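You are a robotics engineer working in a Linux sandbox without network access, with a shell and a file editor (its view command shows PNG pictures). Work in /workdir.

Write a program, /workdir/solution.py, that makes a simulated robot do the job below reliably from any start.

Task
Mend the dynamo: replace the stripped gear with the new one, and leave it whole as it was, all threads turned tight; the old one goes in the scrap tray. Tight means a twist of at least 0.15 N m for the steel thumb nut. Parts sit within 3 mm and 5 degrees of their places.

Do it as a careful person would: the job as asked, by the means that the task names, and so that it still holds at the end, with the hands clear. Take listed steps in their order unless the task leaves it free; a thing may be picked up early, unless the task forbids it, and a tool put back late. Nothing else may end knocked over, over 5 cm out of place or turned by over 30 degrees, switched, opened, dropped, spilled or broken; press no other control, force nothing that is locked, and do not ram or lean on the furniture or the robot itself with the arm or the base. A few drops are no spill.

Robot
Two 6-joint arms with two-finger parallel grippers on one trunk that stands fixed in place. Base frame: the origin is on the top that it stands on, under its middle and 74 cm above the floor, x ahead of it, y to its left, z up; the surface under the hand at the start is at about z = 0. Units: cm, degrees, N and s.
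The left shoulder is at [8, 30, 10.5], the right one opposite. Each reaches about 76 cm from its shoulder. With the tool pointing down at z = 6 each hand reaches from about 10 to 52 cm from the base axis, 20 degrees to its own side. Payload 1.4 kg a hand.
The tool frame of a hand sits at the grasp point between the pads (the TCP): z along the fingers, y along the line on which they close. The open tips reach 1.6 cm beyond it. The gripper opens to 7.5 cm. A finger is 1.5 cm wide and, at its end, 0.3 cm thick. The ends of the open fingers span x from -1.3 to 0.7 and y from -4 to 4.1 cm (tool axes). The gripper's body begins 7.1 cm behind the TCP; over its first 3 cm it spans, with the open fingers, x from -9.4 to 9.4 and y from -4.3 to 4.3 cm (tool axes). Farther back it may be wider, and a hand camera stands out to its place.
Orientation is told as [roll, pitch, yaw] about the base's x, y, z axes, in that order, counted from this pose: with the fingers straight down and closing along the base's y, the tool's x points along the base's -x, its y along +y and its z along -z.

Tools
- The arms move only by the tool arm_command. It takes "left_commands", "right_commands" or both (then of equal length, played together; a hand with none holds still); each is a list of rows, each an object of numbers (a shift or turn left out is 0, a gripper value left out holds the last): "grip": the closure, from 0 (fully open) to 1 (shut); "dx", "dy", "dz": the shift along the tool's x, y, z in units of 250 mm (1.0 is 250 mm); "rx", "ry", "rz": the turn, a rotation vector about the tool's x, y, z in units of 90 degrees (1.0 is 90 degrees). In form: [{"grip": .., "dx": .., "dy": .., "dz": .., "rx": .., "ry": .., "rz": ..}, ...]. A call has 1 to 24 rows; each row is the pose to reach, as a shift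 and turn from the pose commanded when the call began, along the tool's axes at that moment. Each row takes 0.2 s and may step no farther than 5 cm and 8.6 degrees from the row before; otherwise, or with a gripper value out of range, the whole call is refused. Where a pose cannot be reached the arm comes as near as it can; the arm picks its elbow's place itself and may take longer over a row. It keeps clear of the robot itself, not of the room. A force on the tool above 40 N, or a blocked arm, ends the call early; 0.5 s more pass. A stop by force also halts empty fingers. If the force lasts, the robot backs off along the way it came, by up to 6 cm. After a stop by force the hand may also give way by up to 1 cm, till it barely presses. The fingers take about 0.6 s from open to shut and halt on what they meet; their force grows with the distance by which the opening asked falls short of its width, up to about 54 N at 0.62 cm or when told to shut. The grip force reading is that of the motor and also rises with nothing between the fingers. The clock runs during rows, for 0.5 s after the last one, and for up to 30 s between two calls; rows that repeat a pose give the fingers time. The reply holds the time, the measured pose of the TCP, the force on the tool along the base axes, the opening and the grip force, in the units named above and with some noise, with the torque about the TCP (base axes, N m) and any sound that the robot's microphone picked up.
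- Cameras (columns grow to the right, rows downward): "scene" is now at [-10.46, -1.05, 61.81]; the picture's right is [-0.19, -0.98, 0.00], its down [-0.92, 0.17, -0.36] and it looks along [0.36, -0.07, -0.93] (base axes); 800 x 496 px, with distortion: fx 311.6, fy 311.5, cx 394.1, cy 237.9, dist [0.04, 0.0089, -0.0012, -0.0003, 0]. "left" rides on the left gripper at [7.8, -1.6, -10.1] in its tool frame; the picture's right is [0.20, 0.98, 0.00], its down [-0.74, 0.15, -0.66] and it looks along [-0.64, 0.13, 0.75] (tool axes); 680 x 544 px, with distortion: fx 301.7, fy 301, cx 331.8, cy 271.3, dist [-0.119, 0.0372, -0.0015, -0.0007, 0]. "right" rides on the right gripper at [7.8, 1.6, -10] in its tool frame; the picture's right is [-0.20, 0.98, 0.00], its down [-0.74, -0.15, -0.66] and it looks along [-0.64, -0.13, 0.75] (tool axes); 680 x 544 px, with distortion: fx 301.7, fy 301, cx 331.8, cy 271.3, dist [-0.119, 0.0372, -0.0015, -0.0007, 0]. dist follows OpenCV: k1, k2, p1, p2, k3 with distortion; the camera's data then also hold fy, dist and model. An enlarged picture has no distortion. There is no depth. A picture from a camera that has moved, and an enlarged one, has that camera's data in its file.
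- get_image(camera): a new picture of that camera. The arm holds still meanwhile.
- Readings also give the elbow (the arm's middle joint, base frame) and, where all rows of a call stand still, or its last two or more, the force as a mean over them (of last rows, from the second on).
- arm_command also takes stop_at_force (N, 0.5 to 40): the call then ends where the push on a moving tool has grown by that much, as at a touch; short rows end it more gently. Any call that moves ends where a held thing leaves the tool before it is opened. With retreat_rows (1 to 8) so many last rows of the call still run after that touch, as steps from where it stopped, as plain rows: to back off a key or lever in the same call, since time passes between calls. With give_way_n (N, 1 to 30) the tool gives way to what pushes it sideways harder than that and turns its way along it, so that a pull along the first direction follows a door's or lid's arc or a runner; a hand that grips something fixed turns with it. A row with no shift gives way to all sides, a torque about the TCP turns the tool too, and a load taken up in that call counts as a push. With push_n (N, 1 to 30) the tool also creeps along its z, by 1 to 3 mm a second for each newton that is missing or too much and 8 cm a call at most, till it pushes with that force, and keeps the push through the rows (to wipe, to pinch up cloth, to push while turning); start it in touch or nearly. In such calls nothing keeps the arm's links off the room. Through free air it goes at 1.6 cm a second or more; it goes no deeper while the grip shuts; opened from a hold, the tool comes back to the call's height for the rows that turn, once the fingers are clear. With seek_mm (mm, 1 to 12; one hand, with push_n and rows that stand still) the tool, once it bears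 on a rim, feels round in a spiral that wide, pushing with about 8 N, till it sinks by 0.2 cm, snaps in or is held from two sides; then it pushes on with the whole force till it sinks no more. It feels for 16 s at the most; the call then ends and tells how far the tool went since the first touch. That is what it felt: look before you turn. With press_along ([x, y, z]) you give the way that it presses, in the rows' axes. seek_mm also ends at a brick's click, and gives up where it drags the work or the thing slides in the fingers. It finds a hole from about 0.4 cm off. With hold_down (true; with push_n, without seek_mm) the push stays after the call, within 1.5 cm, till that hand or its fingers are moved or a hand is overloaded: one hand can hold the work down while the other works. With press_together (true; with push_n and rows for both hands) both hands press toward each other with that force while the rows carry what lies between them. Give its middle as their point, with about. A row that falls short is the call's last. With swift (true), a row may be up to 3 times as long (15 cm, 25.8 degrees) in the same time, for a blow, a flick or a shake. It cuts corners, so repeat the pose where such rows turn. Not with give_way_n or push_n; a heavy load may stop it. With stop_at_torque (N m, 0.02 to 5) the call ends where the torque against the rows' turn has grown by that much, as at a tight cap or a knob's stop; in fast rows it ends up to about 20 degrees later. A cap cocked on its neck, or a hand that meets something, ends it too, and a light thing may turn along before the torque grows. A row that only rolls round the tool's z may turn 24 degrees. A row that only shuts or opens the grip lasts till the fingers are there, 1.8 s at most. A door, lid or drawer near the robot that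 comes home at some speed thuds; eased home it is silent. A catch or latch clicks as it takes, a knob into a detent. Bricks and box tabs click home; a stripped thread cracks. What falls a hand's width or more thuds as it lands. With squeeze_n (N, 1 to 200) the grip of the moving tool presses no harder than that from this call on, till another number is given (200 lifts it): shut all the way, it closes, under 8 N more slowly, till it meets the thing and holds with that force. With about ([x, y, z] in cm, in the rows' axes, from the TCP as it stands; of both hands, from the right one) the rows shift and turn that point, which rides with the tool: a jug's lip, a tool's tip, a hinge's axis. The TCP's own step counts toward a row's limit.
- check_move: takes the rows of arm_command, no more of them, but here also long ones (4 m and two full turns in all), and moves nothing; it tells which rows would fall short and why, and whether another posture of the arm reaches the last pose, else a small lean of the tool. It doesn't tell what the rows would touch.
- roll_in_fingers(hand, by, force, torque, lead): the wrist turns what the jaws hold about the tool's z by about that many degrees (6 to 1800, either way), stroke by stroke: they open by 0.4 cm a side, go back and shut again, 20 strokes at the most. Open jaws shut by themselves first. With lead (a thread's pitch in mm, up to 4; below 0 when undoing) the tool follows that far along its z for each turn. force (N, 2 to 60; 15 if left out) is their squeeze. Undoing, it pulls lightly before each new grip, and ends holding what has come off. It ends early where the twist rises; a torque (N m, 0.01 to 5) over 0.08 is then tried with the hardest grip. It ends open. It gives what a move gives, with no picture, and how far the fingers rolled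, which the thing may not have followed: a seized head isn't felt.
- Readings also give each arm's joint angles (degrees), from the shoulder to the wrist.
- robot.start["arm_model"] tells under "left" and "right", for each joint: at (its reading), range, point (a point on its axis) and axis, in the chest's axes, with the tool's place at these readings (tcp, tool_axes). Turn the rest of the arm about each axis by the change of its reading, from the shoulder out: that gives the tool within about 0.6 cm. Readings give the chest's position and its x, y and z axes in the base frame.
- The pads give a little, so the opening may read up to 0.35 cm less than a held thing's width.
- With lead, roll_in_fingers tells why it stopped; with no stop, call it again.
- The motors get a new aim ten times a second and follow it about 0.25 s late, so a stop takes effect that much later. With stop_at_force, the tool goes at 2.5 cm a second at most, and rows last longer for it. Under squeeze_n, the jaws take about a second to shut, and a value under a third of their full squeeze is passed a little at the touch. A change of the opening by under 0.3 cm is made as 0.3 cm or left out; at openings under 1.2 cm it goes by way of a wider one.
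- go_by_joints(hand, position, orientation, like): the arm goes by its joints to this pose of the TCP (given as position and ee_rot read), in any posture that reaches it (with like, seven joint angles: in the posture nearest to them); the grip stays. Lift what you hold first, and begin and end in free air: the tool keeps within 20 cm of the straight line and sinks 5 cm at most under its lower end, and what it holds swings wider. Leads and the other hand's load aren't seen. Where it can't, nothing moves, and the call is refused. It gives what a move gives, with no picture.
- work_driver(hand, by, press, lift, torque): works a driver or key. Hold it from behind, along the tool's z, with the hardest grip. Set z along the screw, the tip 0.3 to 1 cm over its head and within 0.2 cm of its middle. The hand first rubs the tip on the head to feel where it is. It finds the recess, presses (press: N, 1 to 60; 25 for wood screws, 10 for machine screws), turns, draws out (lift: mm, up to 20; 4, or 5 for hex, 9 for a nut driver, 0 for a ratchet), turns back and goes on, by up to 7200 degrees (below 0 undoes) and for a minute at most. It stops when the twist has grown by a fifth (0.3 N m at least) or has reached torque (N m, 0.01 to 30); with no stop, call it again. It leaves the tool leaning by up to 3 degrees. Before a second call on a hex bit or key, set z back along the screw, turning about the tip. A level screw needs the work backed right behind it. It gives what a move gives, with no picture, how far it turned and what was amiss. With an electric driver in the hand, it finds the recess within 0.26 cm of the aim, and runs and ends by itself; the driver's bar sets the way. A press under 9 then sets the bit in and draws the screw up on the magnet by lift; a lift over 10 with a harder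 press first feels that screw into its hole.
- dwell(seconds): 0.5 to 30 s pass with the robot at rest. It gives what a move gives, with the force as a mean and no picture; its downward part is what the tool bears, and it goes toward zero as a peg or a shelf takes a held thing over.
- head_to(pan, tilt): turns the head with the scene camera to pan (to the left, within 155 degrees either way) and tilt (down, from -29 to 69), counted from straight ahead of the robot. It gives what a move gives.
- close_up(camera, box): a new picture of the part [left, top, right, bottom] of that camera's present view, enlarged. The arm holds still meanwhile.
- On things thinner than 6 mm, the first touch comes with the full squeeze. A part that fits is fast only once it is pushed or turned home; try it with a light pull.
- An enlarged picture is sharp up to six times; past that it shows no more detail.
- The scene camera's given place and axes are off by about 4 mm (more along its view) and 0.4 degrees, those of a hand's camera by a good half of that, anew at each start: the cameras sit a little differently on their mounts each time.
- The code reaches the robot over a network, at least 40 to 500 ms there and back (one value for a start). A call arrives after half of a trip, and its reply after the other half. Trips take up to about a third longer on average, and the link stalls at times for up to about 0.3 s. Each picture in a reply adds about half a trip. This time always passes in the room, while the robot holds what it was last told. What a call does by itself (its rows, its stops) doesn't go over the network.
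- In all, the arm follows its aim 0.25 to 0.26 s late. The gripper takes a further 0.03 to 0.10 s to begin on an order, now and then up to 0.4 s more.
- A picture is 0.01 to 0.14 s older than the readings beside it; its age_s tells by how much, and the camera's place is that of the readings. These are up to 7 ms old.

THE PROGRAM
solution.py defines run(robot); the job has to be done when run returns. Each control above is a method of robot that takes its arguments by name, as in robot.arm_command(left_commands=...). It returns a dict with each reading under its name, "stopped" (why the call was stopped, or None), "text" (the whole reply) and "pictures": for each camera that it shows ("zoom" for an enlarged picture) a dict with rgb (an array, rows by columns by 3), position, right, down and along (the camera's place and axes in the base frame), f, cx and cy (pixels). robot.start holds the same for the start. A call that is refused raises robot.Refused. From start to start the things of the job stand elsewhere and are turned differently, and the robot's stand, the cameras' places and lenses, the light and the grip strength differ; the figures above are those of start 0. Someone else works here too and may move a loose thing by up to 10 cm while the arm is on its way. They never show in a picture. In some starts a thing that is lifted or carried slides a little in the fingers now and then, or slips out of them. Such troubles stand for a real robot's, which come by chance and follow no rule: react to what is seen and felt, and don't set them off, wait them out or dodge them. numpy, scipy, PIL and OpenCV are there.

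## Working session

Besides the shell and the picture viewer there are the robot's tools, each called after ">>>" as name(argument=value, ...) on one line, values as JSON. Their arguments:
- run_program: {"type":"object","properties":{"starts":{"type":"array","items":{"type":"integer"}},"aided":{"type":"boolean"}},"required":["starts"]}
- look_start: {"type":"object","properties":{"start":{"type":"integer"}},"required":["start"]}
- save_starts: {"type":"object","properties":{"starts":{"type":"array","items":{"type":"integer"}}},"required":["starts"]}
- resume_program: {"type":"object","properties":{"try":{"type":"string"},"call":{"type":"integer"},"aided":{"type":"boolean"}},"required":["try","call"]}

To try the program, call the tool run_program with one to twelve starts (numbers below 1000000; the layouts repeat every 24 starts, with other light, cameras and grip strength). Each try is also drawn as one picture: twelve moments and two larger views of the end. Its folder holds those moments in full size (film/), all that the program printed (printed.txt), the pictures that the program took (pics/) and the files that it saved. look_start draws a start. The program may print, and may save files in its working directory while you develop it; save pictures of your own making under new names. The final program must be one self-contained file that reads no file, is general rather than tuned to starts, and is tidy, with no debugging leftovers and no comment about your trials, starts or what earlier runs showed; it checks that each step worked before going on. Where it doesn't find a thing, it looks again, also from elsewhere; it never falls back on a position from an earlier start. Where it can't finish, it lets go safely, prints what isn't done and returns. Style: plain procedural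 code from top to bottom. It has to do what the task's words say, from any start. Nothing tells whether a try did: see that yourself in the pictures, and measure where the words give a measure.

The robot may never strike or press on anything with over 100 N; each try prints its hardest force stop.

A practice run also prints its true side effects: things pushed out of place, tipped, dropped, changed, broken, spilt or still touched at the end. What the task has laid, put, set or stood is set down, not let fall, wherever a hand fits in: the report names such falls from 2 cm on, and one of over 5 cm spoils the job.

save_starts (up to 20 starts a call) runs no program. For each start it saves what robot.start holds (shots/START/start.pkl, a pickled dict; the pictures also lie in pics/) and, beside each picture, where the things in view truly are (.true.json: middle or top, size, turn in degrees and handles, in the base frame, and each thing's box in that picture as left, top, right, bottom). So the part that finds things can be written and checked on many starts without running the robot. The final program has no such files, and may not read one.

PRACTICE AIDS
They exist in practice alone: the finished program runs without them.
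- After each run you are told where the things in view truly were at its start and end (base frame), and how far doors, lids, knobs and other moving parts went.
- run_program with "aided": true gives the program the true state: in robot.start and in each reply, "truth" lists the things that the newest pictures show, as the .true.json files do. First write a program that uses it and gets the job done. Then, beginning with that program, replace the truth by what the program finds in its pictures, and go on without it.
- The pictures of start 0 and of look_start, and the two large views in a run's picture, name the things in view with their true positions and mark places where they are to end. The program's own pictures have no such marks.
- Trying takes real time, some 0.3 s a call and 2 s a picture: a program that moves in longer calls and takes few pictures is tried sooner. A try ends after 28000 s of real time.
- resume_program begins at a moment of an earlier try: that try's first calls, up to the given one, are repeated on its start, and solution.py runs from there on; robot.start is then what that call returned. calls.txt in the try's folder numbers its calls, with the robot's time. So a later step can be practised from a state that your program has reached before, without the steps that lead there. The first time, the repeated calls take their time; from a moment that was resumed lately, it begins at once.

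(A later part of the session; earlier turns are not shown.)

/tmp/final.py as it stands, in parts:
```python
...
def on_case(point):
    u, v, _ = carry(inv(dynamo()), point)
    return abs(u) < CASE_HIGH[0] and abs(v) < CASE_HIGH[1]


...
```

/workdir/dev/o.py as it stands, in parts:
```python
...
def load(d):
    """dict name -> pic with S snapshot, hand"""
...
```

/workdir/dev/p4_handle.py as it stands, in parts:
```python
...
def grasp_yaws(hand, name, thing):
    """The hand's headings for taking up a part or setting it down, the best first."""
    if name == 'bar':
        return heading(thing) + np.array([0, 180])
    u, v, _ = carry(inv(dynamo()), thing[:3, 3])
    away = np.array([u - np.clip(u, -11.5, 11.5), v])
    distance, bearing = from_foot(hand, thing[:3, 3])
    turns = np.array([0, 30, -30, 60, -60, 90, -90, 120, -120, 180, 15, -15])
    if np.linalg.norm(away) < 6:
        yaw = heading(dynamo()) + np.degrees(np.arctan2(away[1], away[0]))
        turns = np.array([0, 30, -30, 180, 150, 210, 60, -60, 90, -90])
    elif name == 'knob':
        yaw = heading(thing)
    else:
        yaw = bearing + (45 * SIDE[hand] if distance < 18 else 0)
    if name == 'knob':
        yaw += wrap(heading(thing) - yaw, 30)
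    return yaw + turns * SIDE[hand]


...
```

```bash
cd /workdir/dev; sed -n 1230,1850p ../solution.py
```

```text
                              | (np.minimum(np.hypot(u, v), np.hypot(u + length / 3, v)) < 4.2))


def bare_place(hand, length, width, liked, yaws):
    """A pose on the bare table beside an arm with so much room about it, near the place liked; y counts outward."""
    s, bare = SIDE[hand], False
    for x, y, yaw, enough in ((25, 44, 90, 0.98), (28, 46, -45, 0.96), (19, 44, 60, 0.94), (28, 41, 90, 0.9)):
        go(hand, upright(x, s * y, TRAVEL, s * yaw))
        grid, colour, seen = plan_view(picture(hand), hand_camera(hand), 0, (5, s * 46 - 16), (50, s * 46 + 16), 0.25)
        bare |= is_bare(colour) & seen
        reach = np.linalg.norm(grid[..., :2] - FOOT[hand], axis=-1)
        barred = (reach < 19) | (reach > 32) | (s * grid[..., 1] < 40)
        bias = -0.003 * np.linalg.norm(grid[..., :2] * [1, s] - liked, axis=-1) - barred
        score, place = best_places(grid, bare, 14, footprint(length, width), s * np.array(yaws), bias=bias)[0]
        if score > enough:
            return place
    raise Trouble('there is no room on the table to lay a part down')


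def most_tilt(name, waist):
    """How far a hand that holds a part on the table can tilt and keep its body clear."""
    return 34.5 + 4.6 * max(waist_height(name, waist), 0.9)


def across_waist(hand, name, waist, bench):
    """A grasp across a round part's waist; on the bench it leans the way the part does, so as to turn it far."""
    lean, azimuth = lean_of(waist), np.degrees(np.arctan2(waist[1, 2], waist[0, 2]))
    liked = grasp_yaws(hand, name, waist)[0] if bench is None else heading(bench)
    yaws = azimuth + np.array([0, 180, 90, -90][:4 if abs(lean - 90) < 30 and bench is None else 2])
    if lean > 165 or lean < 15:
        yaws = liked + np.arange(-180, 180, 30)
    grasps = []
    for yaw in sorted(yaws, key=lambda yaw: abs(wrap(yaw - liked))):
        tilt = min(most_tilt(name, waist), lean / 2) * (bench is not None and abs(wrap(yaw - liked)) < 25)
        height = max(0.55 + 0.01 * tilt - waist_height(name, waist), 0)
        tilt *= 1 if abs(wrap(yaw - azimuth)) < 90 else -1
        grasps.append(pose(*waist[:3, 3] + [0, 0, height], rz=yaw) @ pose(ry=tilt) @ upright(0, 0, TIP - 0.45, 0))
    return best_grasp(hand, name, grasps)


def turn_up(hand, name, waist, bench):
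    """Take a round part by its waist and set it down nearer to upright on a bare stretch of the table, the bench;
    give the bench's pose."""
    if bench is not None and np.linalg.norm((waist - bench)[:2, 3]) > 4:
        bench = None
    set_opening(hand, 4.2 if name == 'nut' else 6.4)
    grasp = across_waist(hand, name, waist, bench)
    go(hand, pose(z=3.5) @ grasp)
    view = edge_view(hand, name, waist[:3, 3])
    seen, *_ = likely_poses([view], name, waist[:3, 3], [pose(*-waist[:3, 3]) @ waist], [(waist[2, 3], [0])], 0.8) + [waist]
    grasp = seen @ inv(waist) @ grasp
    move(hand, pose(z=1.2) @ grasp, pace=0.5, stop_at_force=15)
    lower(hand, grasp, 10)
    if true_pose(hand)[2, 3] > grasp[2, 3] + 1.1 or shut(hand, PARTS[name]['force']) < 0.4:
        S['missed'].append(grasp)
        set_opening(hand, max(opening(hand), 4.2))
        return bench
    S['held'][hand], S['span'][hand] = name, opening(hand)
    held = inv(true_pose(hand)) @ seen
    if not lifts_alone(hand, grasp):
        leave(hand, name)
        raise Trouble(f'the {name} is caught on the dynamo')
    if bench is None:
        bench = bare_place(hand, 0, 0, (26, 44), [0])
        bench = bench @ pose(rz=from_foot(hand, bench[:3, 3])[1] - 75 * SIDE[hand])
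    options = [bench @ pose(ry=tilt) @ DOWN @ held for tilt in np.arange(-48, 49, 2)]
    options = [T for T in options if lean_of(T @ inv(held) @ DOWN) < most_tilt(name, T)]
    goal = min(options, key=lambda T: min(lean_of(T), 110) + 0.05 * lean_of(T @ inv(held) @ DOWN))
    goal[:3, 3] = bench[:3, 3] + [0, 0, waist_height(name, goal)]
    go(hand, pose(z=2) @ goal @ inv(held), min(true_pose(hand)[2, 3] + 2, TRAVEL))
    lower(hand, pose(z=-0.9) @ goal @ inv(held))
    S['held'][hand], S['place'][hand, name] = None, bench
    set_opening(hand, min(opening(hand) + 1.8, 7.5))
    rise(hand, 8)
    return bench


def find_fallen(hand, name, askew):
    """Find a part in any attitude; stand it upright if it is not, or if it is thought askew. Give the pose of its foot."""
    bench = None
    S['fallen'].add((hand, name))
    set_opening(hand, 7.5)
    for _ in range(7):
        waist = search(hand, name)
        if name != 'bar' and lean_of(waist) < 8:
            waist = pose(*waist[:3, 3])
        foot = along_axis(waist, 0, heading(waist) if name == 'bar' else 0) @ DOWN @ pose(z=-SOLIDS[name]['waist'])
        steep = all(joint_margin(joints_for(hand, along_axis(foot, 2, yaw))) < 1 for yaw in (0, 90, 180, 270))
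        if name == 'bar' or lean_of(waist) < 25 and not askew and not steep:
            S['place'][hand, name] = foot
            return foot
        S['place'][hand, name] = pose(*waist[:3, 3])
        bench, askew = turn_up(hand, name, waist, bench), False
    raise Trouble(f'the {name} could not be turned upright')


def awkward(held):
    """Whether the bar is held back to front or off its middle."""
    return abs(heading(DOWN @ held)) > 90 or abs(held[0, 3]) > 3.4


def pick(hand, name):
    """Take up a part that lies about; give its pose in the tool frame."""
    tried = []
    for attempt in range(7):
        near = None if (hand, name) in S['fallen'] else find(hand, name)
        if near is None:
            near = find_fallen(hand, name, attempt % 2)
        let_go(hand, name)
        grasp = grasp_pose(hand, name, near, tried)
        tried.append(grasp)
        go(hand, grasp @ pose(z=-4.0))
        doubt = 0.6 if (hand, name) in S['fallen'] else 0.2
        found = spot_closely(hand, name, near, np.arange(-doubt, doubt + 0.1, 0.2))
        if found is None:
            continue
        x, y, z, _, _, turn = numbers(inv(near) @ found)
        found = near @ pose(x, y, np.clip(z, -doubt, doubt), rz=turn)
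        grasp = found @ pose(rz=0 if name in ('bar', 'knob') else -turn) @ inv(near) @ grasp
        S['place'][hand, name] = found
        move(hand, grasp @ pose(z=-1.0), pace=0.5, stop_at_force=15)
        lower(hand, grasp, 10)
        grasp = grasp @ pose(z=(inv(grasp) @ true_pose(hand))[2, 3])
        held, tips = inv(grasp) @ found, (inv(found) @ grasp)[2, 3] - TIP
        if tips < max(PARTS[name]['tips'], 0) + 0.7 and grip(hand, name) and lifts_alone(hand, grasp):
            held = held if name == 'bar' and awkward(held) else in_hand(hand, name, held)
            if held is not None:
                S['fallen'].discard((hand, name))
                return held
            lower(hand, grasp)
        leave(hand, name)
    raise Trouble(f'the {name} could not be taken up')


def set_down(hand, name, place, goal):
    """Lower what is held till it stands at a place, and let go; goal is the hand's pose then."""
    go(hand, pose(z=1.2) @ goal, min(true_pose(hand)[2, 3], TRAVEL))
    lower(hand, pose(z=-0.45) @ goal)
    leave(hand, name)
    S['place'][hand, name] = place


def pass_with_bar(held, goal):
    """Carry the bar lengthwise through the gap in front of the left arm's foot."""
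    rise('left', 11)
    start = (true_pose('left') @ held)[1, 3]
    gates = [pose(22.5, 22, 9.5, rz=-90), pose(24, 39, 9.5, rz=-65)]
    for gate in gates if goal[1, 3] > start else gates[::-1]:
        if min(start, goal[1, 3]) - 2 < gate[1, 3] < max(start, goal[1, 3]) + 2:
            move('left', gate @ inv(held))


def part_pose(hand, held):
    return inv(dynamo()) @ true_pose(hand) @ held


def still_held(hand, name, held):
    """Measure anew how a part sits in the hand."""
    found = in_hand(hand, name, held)
    if found is None:
        send(hand, [np.eye(4)] * 3)
        found = in_hand(hand, name, held)
    return held if found is None else found


def hover(hand, name, held, target):
    """Hold a part at a pose in the dynamo's frame. As the joints stick, each correction ends on the same path."""
    holes = [[u, 0, 0] for u in (STUD.values() if name == 'bar' else [0])]
    for _ in range(3):
        look(hand)
        goal = dynamo() @ target @ inv(held)
        if np.linalg.norm(goal[:2, 3] - true_pose(hand)[:2, 3]) < 1.5:
            break
        go(hand, pose(z=max(11 - goal[2, 3], 1)) @ goal, 11)
    move(hand, dynamo() @ target @ inv(held), pace=1.2)
    held = still_held(hand, name, held)
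    for attempt in range(7):
        step = inv(true_pose(hand)) @ dynamo() @ target @ inv(held)
        if np.linalg.norm(step[:3, 3]) > 1.5 or np.linalg.norm(numbers(step)[3:]) > 5:
            go(hand, dynamo() @ target @ inv(held), 11)
        else:
            send(hand, [step @ swerve for swerve in SWERVE])
        look(hand)
        miss = carry(part_pose(hand, held), holes) - carry(target, holes)
        if np.linalg.norm(miss[:, :2], axis=1).max() < 0.05 + 0.01 * attempt:
            break
    return held


def thread_on(hand, name, held, target, depth, deep_enough):
    """Lower a held part over its pin, studs or shaft from a pose just above; give its pose in the hand."""
    for shift in ((0, 0), (0, 0), (0.08, 0), (-0.08, 0), (0, 0.08), (0, -0.08)):
        held = hover(hand, name, held, pose(*shift) @ target)
        top = true_pose(hand)[2, 3]
        lower(hand, pose(z=target[2, 3] - part_pose(hand, held)[2, 3] - depth) @ true_pose(hand), 8)
        held = still_held(hand, name, held)
        look(hand)
        if part_pose(hand, held)[2, 3] < deep_enough:
            return held
        rise(hand, top + 0.2, pace=0.5)
    raise Trouble(f'the {name} does not go on')


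def yaw_at_roll(hand, place, roll):
    """The heading that the hand has over this place when its last joint reads roll."""
    yaw = heading(forward(hand, joints_for(hand, upright(*place, 0)) * [1, 1, 1, 1, 1, 0]))
    for _ in range(12):
        yaw += np.clip(roll - SIDE[hand] * joints_for(hand, upright(*place, yaw))[5], -40, 40) * 0.8
    return yaw


def stroke_ends(hand):
    """The least and the greatest heading, in the dynamo's frame, that the wrist can take on its nut."""
    place = carry(dynamo(), [STUD[hand], 0, 8.6])
    return [yaw_at_roll(hand, place, roll) - heading(dynamo()) for roll in (-111, 111)]


def turn_nut(hand, level, yaw, **options):
    """Turn the gripped nut to a heading, following its thread; give its new level, and whether the turn ran to its end."""
    start = winding(hand, true_pose(hand))

    def level_at(T):
        return np.clip(level + PITCH * (winding(hand, T) - start) / 360, NUT_SEAT, NUT_OFF + 0.06)

    height = level_at(over(STUD[hand], 0, 8.6, yaw)) + PARTS['nut']['tips'] + TIP
    arrived = move(hand, over(STUD[hand], 0, height, yaw), **options)
    loosen_dynamo(0.05, 0.25)
    return level_at(true_pose(hand)), arrived


def comes_free(hand, u):
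    """Lift what is gripped a little; where the case comes along, go down again."""
    look(hand)
    start, lifted = true_pose(hand)[2, 3], 0.0
    for step in (0.6, 0.6):
        send(hand, [pose(z=-step * f) for f in (0.33, 0.67, 1)])
        lifted += step
        gap = true_pose(hand)[2, 3] - start - case_raised(hand, u)
        if gap < 0.4 * lifted:
            send(hand, [pose(z=lifted * f) for f in (0.33, 0.67, 1)])
            loosen_dynamo(0.1, 0.4)
            return False
    return True


def seat_level(hand, name):
    """Look from above whether a part is on its stud, pin or shaft; give its foot's level, or None."""
    home = home_of(hand, name)
    for back, turn in ((1.5, 0), (1.5, 35), (3.0, -35)):
        go(hand, dynamo() @ pose(home[0, 3], rz=ALONG[hand] + turn) @ upright(-back, 0, 11.5, 0), 11.5)
        look(hand)
        level = level_on_axis(hand, name, home)
        if level is not None:
            return level
    return None


# ---------------------------------------------------------------- taking apart

def wake(hand):
    """Learn how a hand and its camera truly sit, from its own fingers and from three views of the dynamo."""
    y, z = read_pose(hand)[1:3, 3]
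    move(hand, upright(22, y, max(z, 13), 0))
    for turn in (0, 30, -30):
        move(hand, rest_pose(hand) @ pose(rz=turn))
        if fit_mount(hand, picture(hand)):
            break
    else:
        raise Trouble(f'the {hand} camera does not show its fingers')
    for share_of_stud, yaw in ((0.9, -20), (0.5, 25), (0.7, 0)):
        go(hand, over(share_of_stud * STUD[hand], 0, TRAVEL + 0.5, ALONG[hand] + yaw))
        look(hand)


def take_off(hand, name, level):
    """Grip a part on the dynamo and draw it off upward; give its pose in the tool frame."""
    yaw = 200 if hand == 'right' else 0
    home = home_of(hand, name)
    aim = upright(home[0, 3], 0, level + PARTS[name]['tips'] + TIP, yaw)
    for _ in range(3):
        let_go(hand, name)
        go(hand, over(home[0, 3], 0, 11, yaw), 11)
        settle(hand, aim)
        if grip(hand, name) and lifts_alone(hand, dynamo() @ aim):
            rise(hand, max(11, aim[2, 3] + 3))
            return DOWN @ pose(z=-TIP - PARTS[name]['tips'], rz=-yaw)
    raise Trouble(f'the {name} does not come off')


def grip_nut(hand, level, yaw, force):
    let_go(hand, 'nut')
    aim = upright(STUD[hand], 0, level + PARTS['nut']['tips'] + TIP, yaw)
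    if np.linalg.norm((dynamo() @ aim - true_pose(hand))[:3, 3]) < 1:
        move(hand, dynamo() @ aim, pace=1.5, spin=18, swift=True, rest=1)
    else:
        go(hand, over(STUD[hand], 0, 11, yaw), 11)
    settle(hand, aim)
    if not grip(hand, 'nut', force):
        S['place'][hand, 'nut'] = dynamo() @ home_of(hand, 'nut')
        raise Slipped(f'the {hand} hand has missed its nut')


def undo_nut(hand, level):
    """Unscrew a nut, stroke by stroke, till it lifts off; give its pose in the tool frame."""
    for stroke in range(18):
        first, last = stroke_ends(hand)
        grip_nut(hand, level, first, 200 if stroke == 0 else None)
        level, _ = turn_nut(hand, level, last, spin=10.5, swift=True)
        if level > NUT_OFF - 0.04 and comes_free(hand, STUD[hand]):
            return DOWN @ pose(z=-TIP - PARTS['nut']['tips'])
    raise Trouble('a nut does not come off')


def after_slip(hand, name, slip):
    """Tell of a slip; give the part's level where it has stayed on its stud, pin or shaft."""
    print(slip)
    leave(hand, name)
    away = (S['place'][hand, name] - dynamo() @ home_of(hand, name))[:2, 3]
    level = seat_level(hand, name) if np.linalg.norm(away) < 2.5 else None
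    if level is None:
        S['fallen'].add((hand, name))
    return level


def get_hold(hand, name, level):
    if level is None:
        return pick(hand, name)
    return undo_nut(hand, level) if name == 'nut' else take_off(hand, name, level)


def remove(hand, name, put_away):
    """Take a part off the dynamo and put it away; take it up again where it slips out."""
    level = home_of(hand, name)[2, 3]
    for _ in range(5):
        try:
            if put_away(hand, name, get_hold(hand, name, level)):
                return
            level = None
        except Slipped as slip:
            level = after_slip(hand, name, slip)
    raise Trouble(f'the {name} could not be put away')


def park(hand, name, held):
    """Stand a part at the place chosen for it, a nut on the case beside its stud."""
    if name == 'nut':
        rise(hand, 10.3, pace=0.7)
        place = pose(0.9 * STUD[hand], 3.65, CASE_HIGH[2])
        aim = inv(dynamo()) @ grasp_pose(hand, name, dynamo() @ place)
        go(hand, pose(z=4.5) @ dynamo() @ aim, 10.3)
        look(hand)
        place, goal = dynamo() @ place, dynamo() @ aim
    elif name == 'bar':
        place = S['parking'] @ PROPPED
        goal = place @ inv(held)
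        pass_with_bar(held, place)
    else:
        place = pose(*(S['parking'] @ PROP)[:3, 3])
        goal = grasp_pose(hand, name, place)
    set_down(hand, name, place @ pose(rz=heading(goal @ held) - heading(place)), goal)
    return True


def find_tray(hand):
    near = pose(*(S['tray'] if S['tray'] is not None else rest_pose(hand)[:2, 3]))
    for view in viewpoints(hand, 'old gear', near):
        go(hand, view, 10.5)
        pic = picture(hand)
        S['tray'] = spot_tray(pic, hand_camera(hand))
        if S['tray'] is not None:
            return pose(*S['tray'], 0.4)
    raise Trouble('the scrap tray is not to be found')


def scrap(hand, name, _):
    """Lay the old gear in the scrap tray; tell whether it is then seen there."""
    place = find_tray(hand)
    for _ in range(3):
        goal = grasp_pose(hand, name, place)
        go(hand, pose(z=4) @ goal, 10.5)
        middle = spot_tray(picture(hand), hand_camera(hand))
        if middle is not None and np.linalg.norm(middle - place[:2, 3]) < 1.5:
            break
        place = find_tray(hand)
    set_down(hand, name, place, goal)
    gear = find(hand, name)
    middle = spot_tray(picture(hand), hand_camera(hand))
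    return gear is not None and np.linalg.norm(gear[:2, 3] - (find_tray(hand)[:2, 3] if middle is None else middle)) < 4.5


# ---------------------------------------------------------------- putting together

def put_gear_on(hand, name, held):
    """Set the new gear on its pin with its teeth between those of the large gear."""
    go(hand, over(PIN + 2, 0, 10.5, 0), 10.5)
    look(hand)
    middle = carry(dynamo(), [SHAFT, 0, 4.6])
    pic = enlarged(hand, carry(inv(true_pose(hand)), middle), 9)
    phase = tooth_phase(pic, inv(dynamo()) @ hand_camera(hand), [SHAFT, 0, 4.6], 3.0, 30,
                        contrast(pic['soft'][..., 0], pic['soft'][..., 2]))
    held = still_held(hand, name, held)
    base = heading(DOWN @ held)
    held = thread_on(hand, name, held, pose(PIN, 0, 6.0, rz=base + wrap(9 - 1.5 * phase - base, 18)), 2.15, 5.2)
    for turn in (5, -10, 15, -20, 25, -15):
        if part_pose(hand, held)[2, 3] < 4.25:
            break
        move(hand, true_pose(hand) @ held @ pose(rz=turn) @ inv(held), spin=1.5, pivot=held[:3, 3], push_n=4)
        held = still_held(hand, name, held)
        look(hand)
    leave(hand, name)


def put_bar_on(hand, name, held):
    if awkward(held):
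        park(hand, name, held)
        held = pick(hand, name)
    pass_with_bar(held, dynamo())
    go(hand, over(0, 0, 11, -heading(DOWN @ held)), 11)
    thread_on(hand, name, still_held(hand, name, held), pose(0, 0, 7.8), 2.1, 6.25)
    leave(hand, name)


def start_nut(hand, held):
    """Turn a held nut onto its stud till a light pull no longer lifts it off."""
    u = STUD[hand]
    for shift in ((0, 0), (0, 0), (0.08, 0), (-0.08, 0), (0, 0.08), (0, -0.08)):
        first, last = stroke_ends(hand)
        base = heading(DOWN @ held)
        go(hand, over(u, 0, 10.5, last), 10.5)
        held = hover(hand, 'nut', still_held(hand, 'nut', held), pose(*shift) @ pose(u, 0, 7.4, rz=last + base))
        lower(hand, pose(z=-0.6) @ true_pose(hand), 5)
        for yaw in np.linspace(last, first, 3)[1:]:
            look(hand)
            goal = dynamo() @ pose(u, 0, part_pose(hand, held)[2, 3], rz=yaw + base) @ inv(held)
            move(hand, goal, pivot=held[:3, 3], push_n=4)
        loosen_dynamo(0.05, 0.25)
        send(hand, [np.eye(4)] * 3, push_n=1)
        if not comes_free(hand, u):
            return
    raise Trouble('a nut does not take on its thread')


def draw_clear(hand):
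    """Ease this end of the case a little away by its gripped nut, where it stands close to a foot of the robot."""
    for _ in range(2):
        feet = (ROBOT_FEET - dynamo()[:2, 3]) @ dynamo()[:2, :2]
        feet, core = feet[feet[:, 0] * STUD[hand] > 0], np.array(CASE_HIGH[:2]) - 1
        gap = min(np.clip(feet, -core, core) - feet, key=np.linalg.norm, default=core)
        if np.linalg.norm(gap) > 2.1:
            return
        shift = (inv(true_pose(hand)) @ dynamo())[:3, :2] @ (2.7 * unit(gap) - gap)
        lifts, shares = np.interp(range(20), [-1, 3, 14, 18], [0, 1, 1, 0]), np.interp(range(20), [4, 11], [0, 1])
        send(hand, [pose(*shift * part - [0, 0, lift]) for lift, part in zip(lifts, shares)])
        loosen_dynamo(0.6, 3)
        look(hand)


def twist_home(hand):
    """Turn a gripped nut on in small steps; tell whether the twist has come to well above what counts as tight."""
    twists = []
    while len(twists) < 14 and abs(backward(hand, read_pose(hand))[5]) < 114:
        twists.append(send(hand, [pose(rz=3)] * 3)[hand + '_torque'][2])
        if len(twists) > 1 and np.mean(twists[-2:]) > 0.42:
            return True
    return False


def do_up_nut(hand, level):
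    """Screw a started nut down, lightly gripped at first and with the hardest grip near its seat."""
    for _ in range(16):
        first, last = stroke_ends(hand)
        if level > NUT_SEAT + 0.125:
            grip_nut(hand, level, last, None)
            if level < NUT_SEAT + 0.3:
                draw_clear(hand)
            level, _ = turn_nut(hand, level, first, spin=10.5, swift=True)
            continue
        grip_nut(hand, level, last, 200)
        level, arrived = turn_nut(hand, level, first, stop_at_torque=0.22)
        if not arrived and twist_home(hand):
            return leave(hand, 'nut')
    raise Trouble('a nut does not get tight')


def put_nut_on(hand, _, held):
    start_nut(hand, held)
    do_up_nut(hand, NUT_OFF - 0.09)


def put_knob_on(hand, name, held):
    base = heading(DOWN @ held)
    yaw = 0 if abs(base) < 45 else base + wrap(-base, 30)
    go(hand, over(SHAFT, 0, 11.5, yaw - base), 11.5)
    thread_on(hand, name, still_held(hand, name, held), pose(SHAFT, 0, 7.8, rz=yaw), 0.95, 7.25)
    shut(hand, 200)
    S['heard'] = ''
    for force in (24, 30, 30):
        send(hand, [np.eye(4)] * 10, push_n=force)
        if 'snap' in S['heard']:
            break
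    send(hand, [np.eye(4)] * 6, push_n=2)
    leave(hand, name)


def install(hand, name, put_on):
    """Take up a part and fit it to the dynamo, till it is seen to sit at its place."""
    level, home = None, home_of(hand, name)
    for _ in range(5):
        try:
            put_on(hand, name, get_hold(hand, name, level))
            S['place'][hand, name] = dynamo() @ home
            level = seat_level(hand, name)
            if level is not None and level < home[2, 3] + 0.2:
                return
        except Slipped as slip:
            level = after_slip(hand, name, slip)
    raise Trouble(f'the {name} could not be brought to its place')


# ---------------------------------------------------------------- the job

def survey():
    pic = prepared(S['robot'].start['pictures']['scene'])
    find_dynamo(pic)
    S['tray'] = spot_tray(pic, camera_pose(pic))
    wake('left')
    S['place']['left', 'new gear'] = pose(*rest_pose('left')[:2, 3], 0.3)
    if find('left', 'new gear') is None:
        raise Trouble('the new gear is not to be found')


def room_for_bar():
    return bare_place('left', 26, 5.6, (31, 44), [-45, -55, -65])


def knob_off():
    S['parking'] = room_for_bar()
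    remove('left', 'knob', park)


def left_nut_off():
    remove('left', 'nut', park)
    retire('left')


def right_nut_off():
    wake('right')
    remove('right', 'nut', park)
    retire('right')


def bar_off():
    knob = find('left', 'knob')
    shift = np.inf if knob is None else (knob - S['parking'] @ PROP)[:2, 3]
    S['parking'] = pose(*shift) @ S['parking'] if np.linalg.norm(shift) < 2 else room_for_bar()
    remove('left', 'bar', park)
    retire('left')


def old_gear_out():
    remove('right', 'old gear', scrap)
    retire('right')


def new_gear_in():
    install('left', 'new gear', put_gear_on)


def bar_on():
    install('left', 'bar', put_bar_on)


def left_nut_on():
    install('left', 'nut', put_nut_on)
    retire('left')


def right_nut_on():
    install('right', 'nut', put_nut_on)
    retire('right')


def knob_on():
    install('left', 'knob', put_knob_on)
    retire('left')


STEPS = [('finding the dynamo and the new gear', survey), ('taking the knob off', knob_off),
         ('taking the left nut off', left_nut_off), ('taking the right nut off', right_nut_off),
         ('taking the cover bar off', bar_off), ('putting the stripped gear in the scrap tray', old_gear_out),
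         ('fitting the new gear', new_gear_in), ('putting the cover bar back', bar_on),
         ('screwing the left nut tight', left_nut_on), ('screwing the right nut tight', right_nut_on),
         ('pressing the knob on', knob_on)]


def stand_down(hand):
    """Set down what the hand still holds, open it and lift it clear."""
    name, S['held'][hand] = S['held'][hand], None
    if name:
        goal = true_pose(hand)
        goal[2, 3] = PARTS[name]['tips'] + TIP - 0.3
        lower(hand, goal)
    set_opening(hand, min(opening(hand) + 1.8, 7.5))
    rise(hand, max(TRAVEL, true_pose(hand)[2, 3]))


def run(robot):
    begin(robot)
    for done, (_, step) in enumerate(STEPS):
        try:
            step()
        except Exception as trouble:
            print(f'Stopped, as {trouble}. Not done: ' + '; '.join(text for text, _ in STEPS[done:]) + '.')
            for hand in SIDE:
                stand_down(hand)
            return
    print('The dynamo is mended, and the stripped gear lies in the scrap tray.')
```

```bash
cd /workdir; ls shots | tr '\n' ' '; ls shots/0 shots/0/pics 2>/dev/null; python3 - <<'E'
import json,glob
f=sorted(glob.glob('/workdir/shots/0/pics/*scene*.true.json'))
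print(f)
print(open(f[0]).read()[:2500])
E
```

```text
0 1 10 11 12 13 14 15 16 17 18 19 2 3 4 5 6 7 8 9 shots/0:
pics
start.pkl

shots/0/pics:
000_left.json
000_left.png
000_left.true.json
000_right.json
000_right.png
000_right.true.json
000_scene.json
000_scene.png
000_scene.true.json
['/workdir/shots/0/pics/000_scene.true.json']
{"time_s": 0.0, "things": [{"name": "dynamo case", "centre": [19.1, 4.2, 3.6], "size": [24.5, 11.0, 7.1], "yaw": -77.0, "tilt": 0, "foot_top_z": [0.0, 7.1], "box": [277, 171, 407, 262]}, {"name": "large gear", "centre": [18.4, 7.7, 5.7], "size": [6.3, 6.3, 3.4], "yaw": -77.0, "tilt": 0, "foot_top_z": [4.0, 7.5], "box": [313, 214, 341, 232]}, {"name": "new gear", "centre": [21.0, 31.0, 1.3], "size": [4.3, 4.3, 1.8], "yaw": 90.0, "tilt": 0, "foot_top_z": [0.4, 2.2], "box": [203, 221, 227, 242]}, {"name": "cover bar", "centre": [19.1, 4.2, 6.2], "size": [23.0, 3.2, 0.5], "yaw": -77.0, "tilt": 0, "foot_top_z": [6.0, 6.5], "box": [282, 179, 397, 235]}, {"name": "steel thumb nut", "centre": [16.9, 14.0, 7.2], "size": [2.5, 2.5, 1.4], "yaw": -77.0, "tilt": 0, "foot_top_z": [6.4, 7.9], "box": [282, 215, 297, 230]}, {"name": "steel thumb nut", "centre": [21.3, -5.5, 7.2], "size": [2.5, 2.5, 1.4], "yaw": -77.0, "tilt": 0, "foot_top_z": [6.4, 7.9], "box": [380, 180, 393, 193]}, {"name": "hand knob", "centre": [18.4, 7.7, 7.8], "size": [4.6, 4.6, 2.2], "yaw": -77.0, "tilt": 0, "foot_top_z": [6.7, 8.9], "box": [309, 196, 334, 220]}, {"name": "stripped gear", "centre": [19.6, 2.8, 4.9], "size": [4.3, 3.9, 1.8], "yaw": -68.0, "tilt": 0, "foot_top_z": [4.0, 5.8], "box": [341, 208, 360, 217]}, {"name": "scrap tray inside", "top": [21.4, -21.1, 0.4], "size": [11.0, 10.0], "yaw": -90.0}, {"name": "spares tray", "centre": [21.0, 31.0, 0.6], "size": [11.0, 11.0,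 1.2], "yaw": -90.0, "tilt": 0, "foot_top_z": [0.0, 1.2], "box": [186, 204, 244, 258]}, {"name": "scrap tray", "centre": [21.4, -21.1, 1.2], "size": [12.0, 11.0, 2.4], "yaw": -90.0, "tilt": 0, "foot_top_z": [0.0, 2.4], "box": [426, 161, 491, 215]}, {"name": "dynamo leaflet", "centre": [39.5, 0.1, 13.3], "size": [42.0, 19.3, 26.5], "yaw": -91.0, "tilt": 0, "foot_top_z": [0.0, 26.5], "box": [189, -14, 451, 187]}, {"name": "tape measure", "centre": [65.0, -43.0, 3.3], "size": [7.2, 3.2, 6.7], "yaw": -70.0, "tilt": 1, "foot_top_z": [0.0, 6.7], "box": [483, 40, 497, 47]}, {"name": "offcut bin", "centre": [62.0, -58.0, 6.3], "size": [15.0, 23.5, 12.5], "yaw": -90.0, "tilt": 0, "foot_top_z": [0.0, 12.5], "handles": [[50.6, -58.0, 6.5]], "box": [512, -29, 612, 58]}, {"name": "orange t-shirt", "centre": [28.9, 64.7, 3.1], "corners": [[19.6, 59.8, 0.1], [38.7, 57.0, 1.8], [37.8, 66.8, 7.4], [21.8, 75.1, 0.2]], "top_z": 10.1, "own_corners": [[32.1, 65.8, 0.9], [29.5, 66.5, 0.1], [23.1, 73.3, 0.1], [31.6, 54.7, 0.2]], "lies_open": 
```

```bash
cd /workdir; python3 - <<'E'
import json,numpy as np
for s in range(20):
    t=json.load(open(f'/workdir/shots/{s}/pics/000_scene.true.json'))['things']
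    d=[x for x in t if x['name']=='dynamo case'][0]
    g=[x for x in t if x['name']=='new gear']
    k=[x for x in t if x['name']=='scrap tray']
    a=np.radians(d['yaw']); R=np.array([[np.cos(a),np.sin(a)],[-np.sin(a),np.cos(a)]])
    out=[]
    for x in g+k:
        u,v=R@(np.array(x['centre'][:2])-d['centre'][:2])
        out.append((round(u,1),round(v,1),round(np.hypot(u-np.clip(u,-11.5,11.5),v-np.clip(v,-3,3)),1)))
    print(s,out)
E
```

```text
0 [(np.float64(-25.7), np.float64(7.9), np.float64(15.0)), (np.float64(25.2), np.float64(-3.5), np.float64(13.7))]
1 [(np.float64(-25.9), np.float64(-4.4), np.float64(14.5)), (np.float64(21.4), np.float64(5.7), np.float64(10.3))]
2 [(np.float64(-25.9), np.float64(7.3), np.float64(15.0)), (np.float64(23.7), np.float64(-0.0), np.float64(12.2))]
3 [(np.float64(-22.5), np.float64(-2.2), np.float64(11.0)), (np.float64(21.6), np.float64(10.3), np.float64(12.5))]
4 [(np.float64(-20.7), np.float64(11.5), np.float64(12.6)), (np.float64(23.9), np.float64(-6.4), np.float64(12.9))]
5 [(np.float64(-20.6), np.float64(7.4), np.float64(10.1)), (np.float64(20.2), np.float64(-6.2), np.float64(9.3))]
6 [(np.float64(-20.9), np.float64(2.3), np.float64(9.4)), (np.float64(21.6), np.float64(-3.2), np.float64(10.1))]
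7 [(np.float64(-23.5), np.float64(5.5), np.float64(12.3)), (np.float64(27.3), np.float64(-0.5), np.float64(15.8))]
8 [(np.float64(-21.2), np.float64(1.8), np.float64(9.7)), (np.float64(26.9), np.float64(8.5), np.float64(16.3))]
9 [(np.float64(-24.9), np.float64(-7.1), np.float64(14.0)), (np.float64(24.9), np.float64(11.9), np.float64(16.1))]
10 [(np.float64(-22.7), np.float64(13.3), np.float64(15.2)), (np.float64(27.0), np.float64(-1.0), np.float64(15.5))]
11 [(np.float64(-24.6), np.float64(4.5), np.float64(13.2)), (np.float64(23.9), np.float64(7.1), np.float64(13.0))]
12 [(np.float64(-21.2), np.float64(5.7), np.float64(10.1)), (np.float64(29.2), np.float64(-4.0), np.float64(17.7))]
13 [(np.float64(-24.8), np.float64(3.4), np.float64(13.3)), (np.float64(22.0), np.float64(-2.6), np.float64(10.5))]
14 [(np.float64(-20.7), np.float64(-1.9), np.float64(9.2)), (np.float64(22.1), np.float64(-2.7), np.float64(10.6))]
15 [(np.float64(-28.3), np.float64(4.9), np.float64(16.9)), (np.float64(20.1), np.float64(7.5), np.float64(9.7))]
16 [(np.float64(-23.0), np.float64(7.7), np.float64(12.4)), (np.float64(22.0), np.float64(-2.2), np.float64(10.5))]
17 [(np.float64(-23.5), np.float64(4.3), np.float64(12.0)), (np.float64(25.4), np.float64(0.8), np.float64(13.9))]
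18 [(np.float64(-22.0), np.float64(-1.7), np.float64(10.5)), (np.float64(26.2), np.float64(4.2), np.float64(14.7))]
19 [(np.float64(-25.4), np.float64(7.9), np.float64(14.8)), (np.float64(26.1), np.float64(9.6), np.float64(16.0))]
```

```bash
cd /workdir/dev; mkdir -p old/v049; cp p[0-9]_*.py old/v049/; python3 - <<'E'
p='p4_handle.py'
s=open(p).read()
old="""    away = np.array([u - np.clip(u, -11.5, 11.5), v])
"""
new="""    flank = 0 if on_case(thing[:3, 3]) else 3
    away = np.array([u - np.clip(u, -11.5, 11.5), v - np.clip(v, -flank, flank)])
"""
assert s.count(old)==1
open(p,'w').write(s.replace(old,new))
E
python3 final.py; grep -n "flank" ../solution.py; grep -n -i "trace\|DBG\|truth\|pickle\|open(" ../solution.py; sed -n 885,915p ../solution.py; md5sum ../solution.py
```

```text
unused top ['run']
1848 lines; longest 124 ; over 130: []
1087:    flank = 0 if on_case(thing[:3, 3]) else 3
1088:    away = np.array([u - np.clip(u, -11.5, 11.5), v - np.clip(v, -flank, flank)])
516:    blur = 300 * np.radians(np.sqrt(np.trace(spread[3:, 3:]))) + 15 * np.sqrt(np.trace(spread[:3, :3]))
    T = view['back'] @ T
    points, along = solid_outline(name, inv(T)[:3, 3])
    at = project(view, carry(T, points))
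    tangent = (project(view, carry(T, points + SOLIDS[name]['grain'] * along)) - at) @ [1, 1j]
    crowd = np.exp(-np.sum((at[:, None] - at) ** 2, -1) / 4) @ np.abs(tangent)
    weights = -np.conj(tangent ** 2) / (np.abs(tangent) * crowd + 1e-9) / 55
    return at, weights, 0.25 * np.abs(weights).sum() + 0.04 * unsteady


def likeness(views, name, T):
    """How well a pose fits the views, each of which may be off a little."""
    shifts = np.stack(np.meshgrid(*[np.linspace(-2.4, 2.4, 9)] * 2), -1).reshape(-1, 2)
    strain = 0.5 * np.sum((shifts * min(SOLIDS[name]['grain'], 0.12)) ** 2, 1)
    scores = []
    for view in views:
        at, weights, chance = template(view, name, T)
        scores.append(np.max(np.real(sample(view['field'], at + shifts[:, None]) @ weights) - strain) - chance)
    return np.mean(scores)


def could_lie(name, points):
    """Whether a part can rest with its waist at these points: on the dynamo or low beside it, and neither under
    the leaflet nor where another part is."""
    x, y, z = points.T
    beyond = (np.abs(carry(inv(dynamo()), points)[..., :2]) - CASE_HIGH[:2]).max(-1)
    others = [(dynamo() @ pose(u), 1.2) for u in (*STUD.values(), LAST_GEAR)] + [(dynamo() @ pose(*LAMP), 0.8)]
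    others += parts_about()
    clear = np.all([np.hypot(x - T[0, 3], y - T[1, 3]) > radius + 0.5 for T, radius in others], 0) | (name == 'bar')
    borne = ((z > 4) | (beyond > -0.5)) & ((z < 3.3) | (beyond < PARTS[name]['size'] - 1.5))
    return clear & borne & ((x < 31.5) | (np.abs(y) > 29))

74e97eafb690bde81191e1fcfd9be7d3  ../solution.py
```

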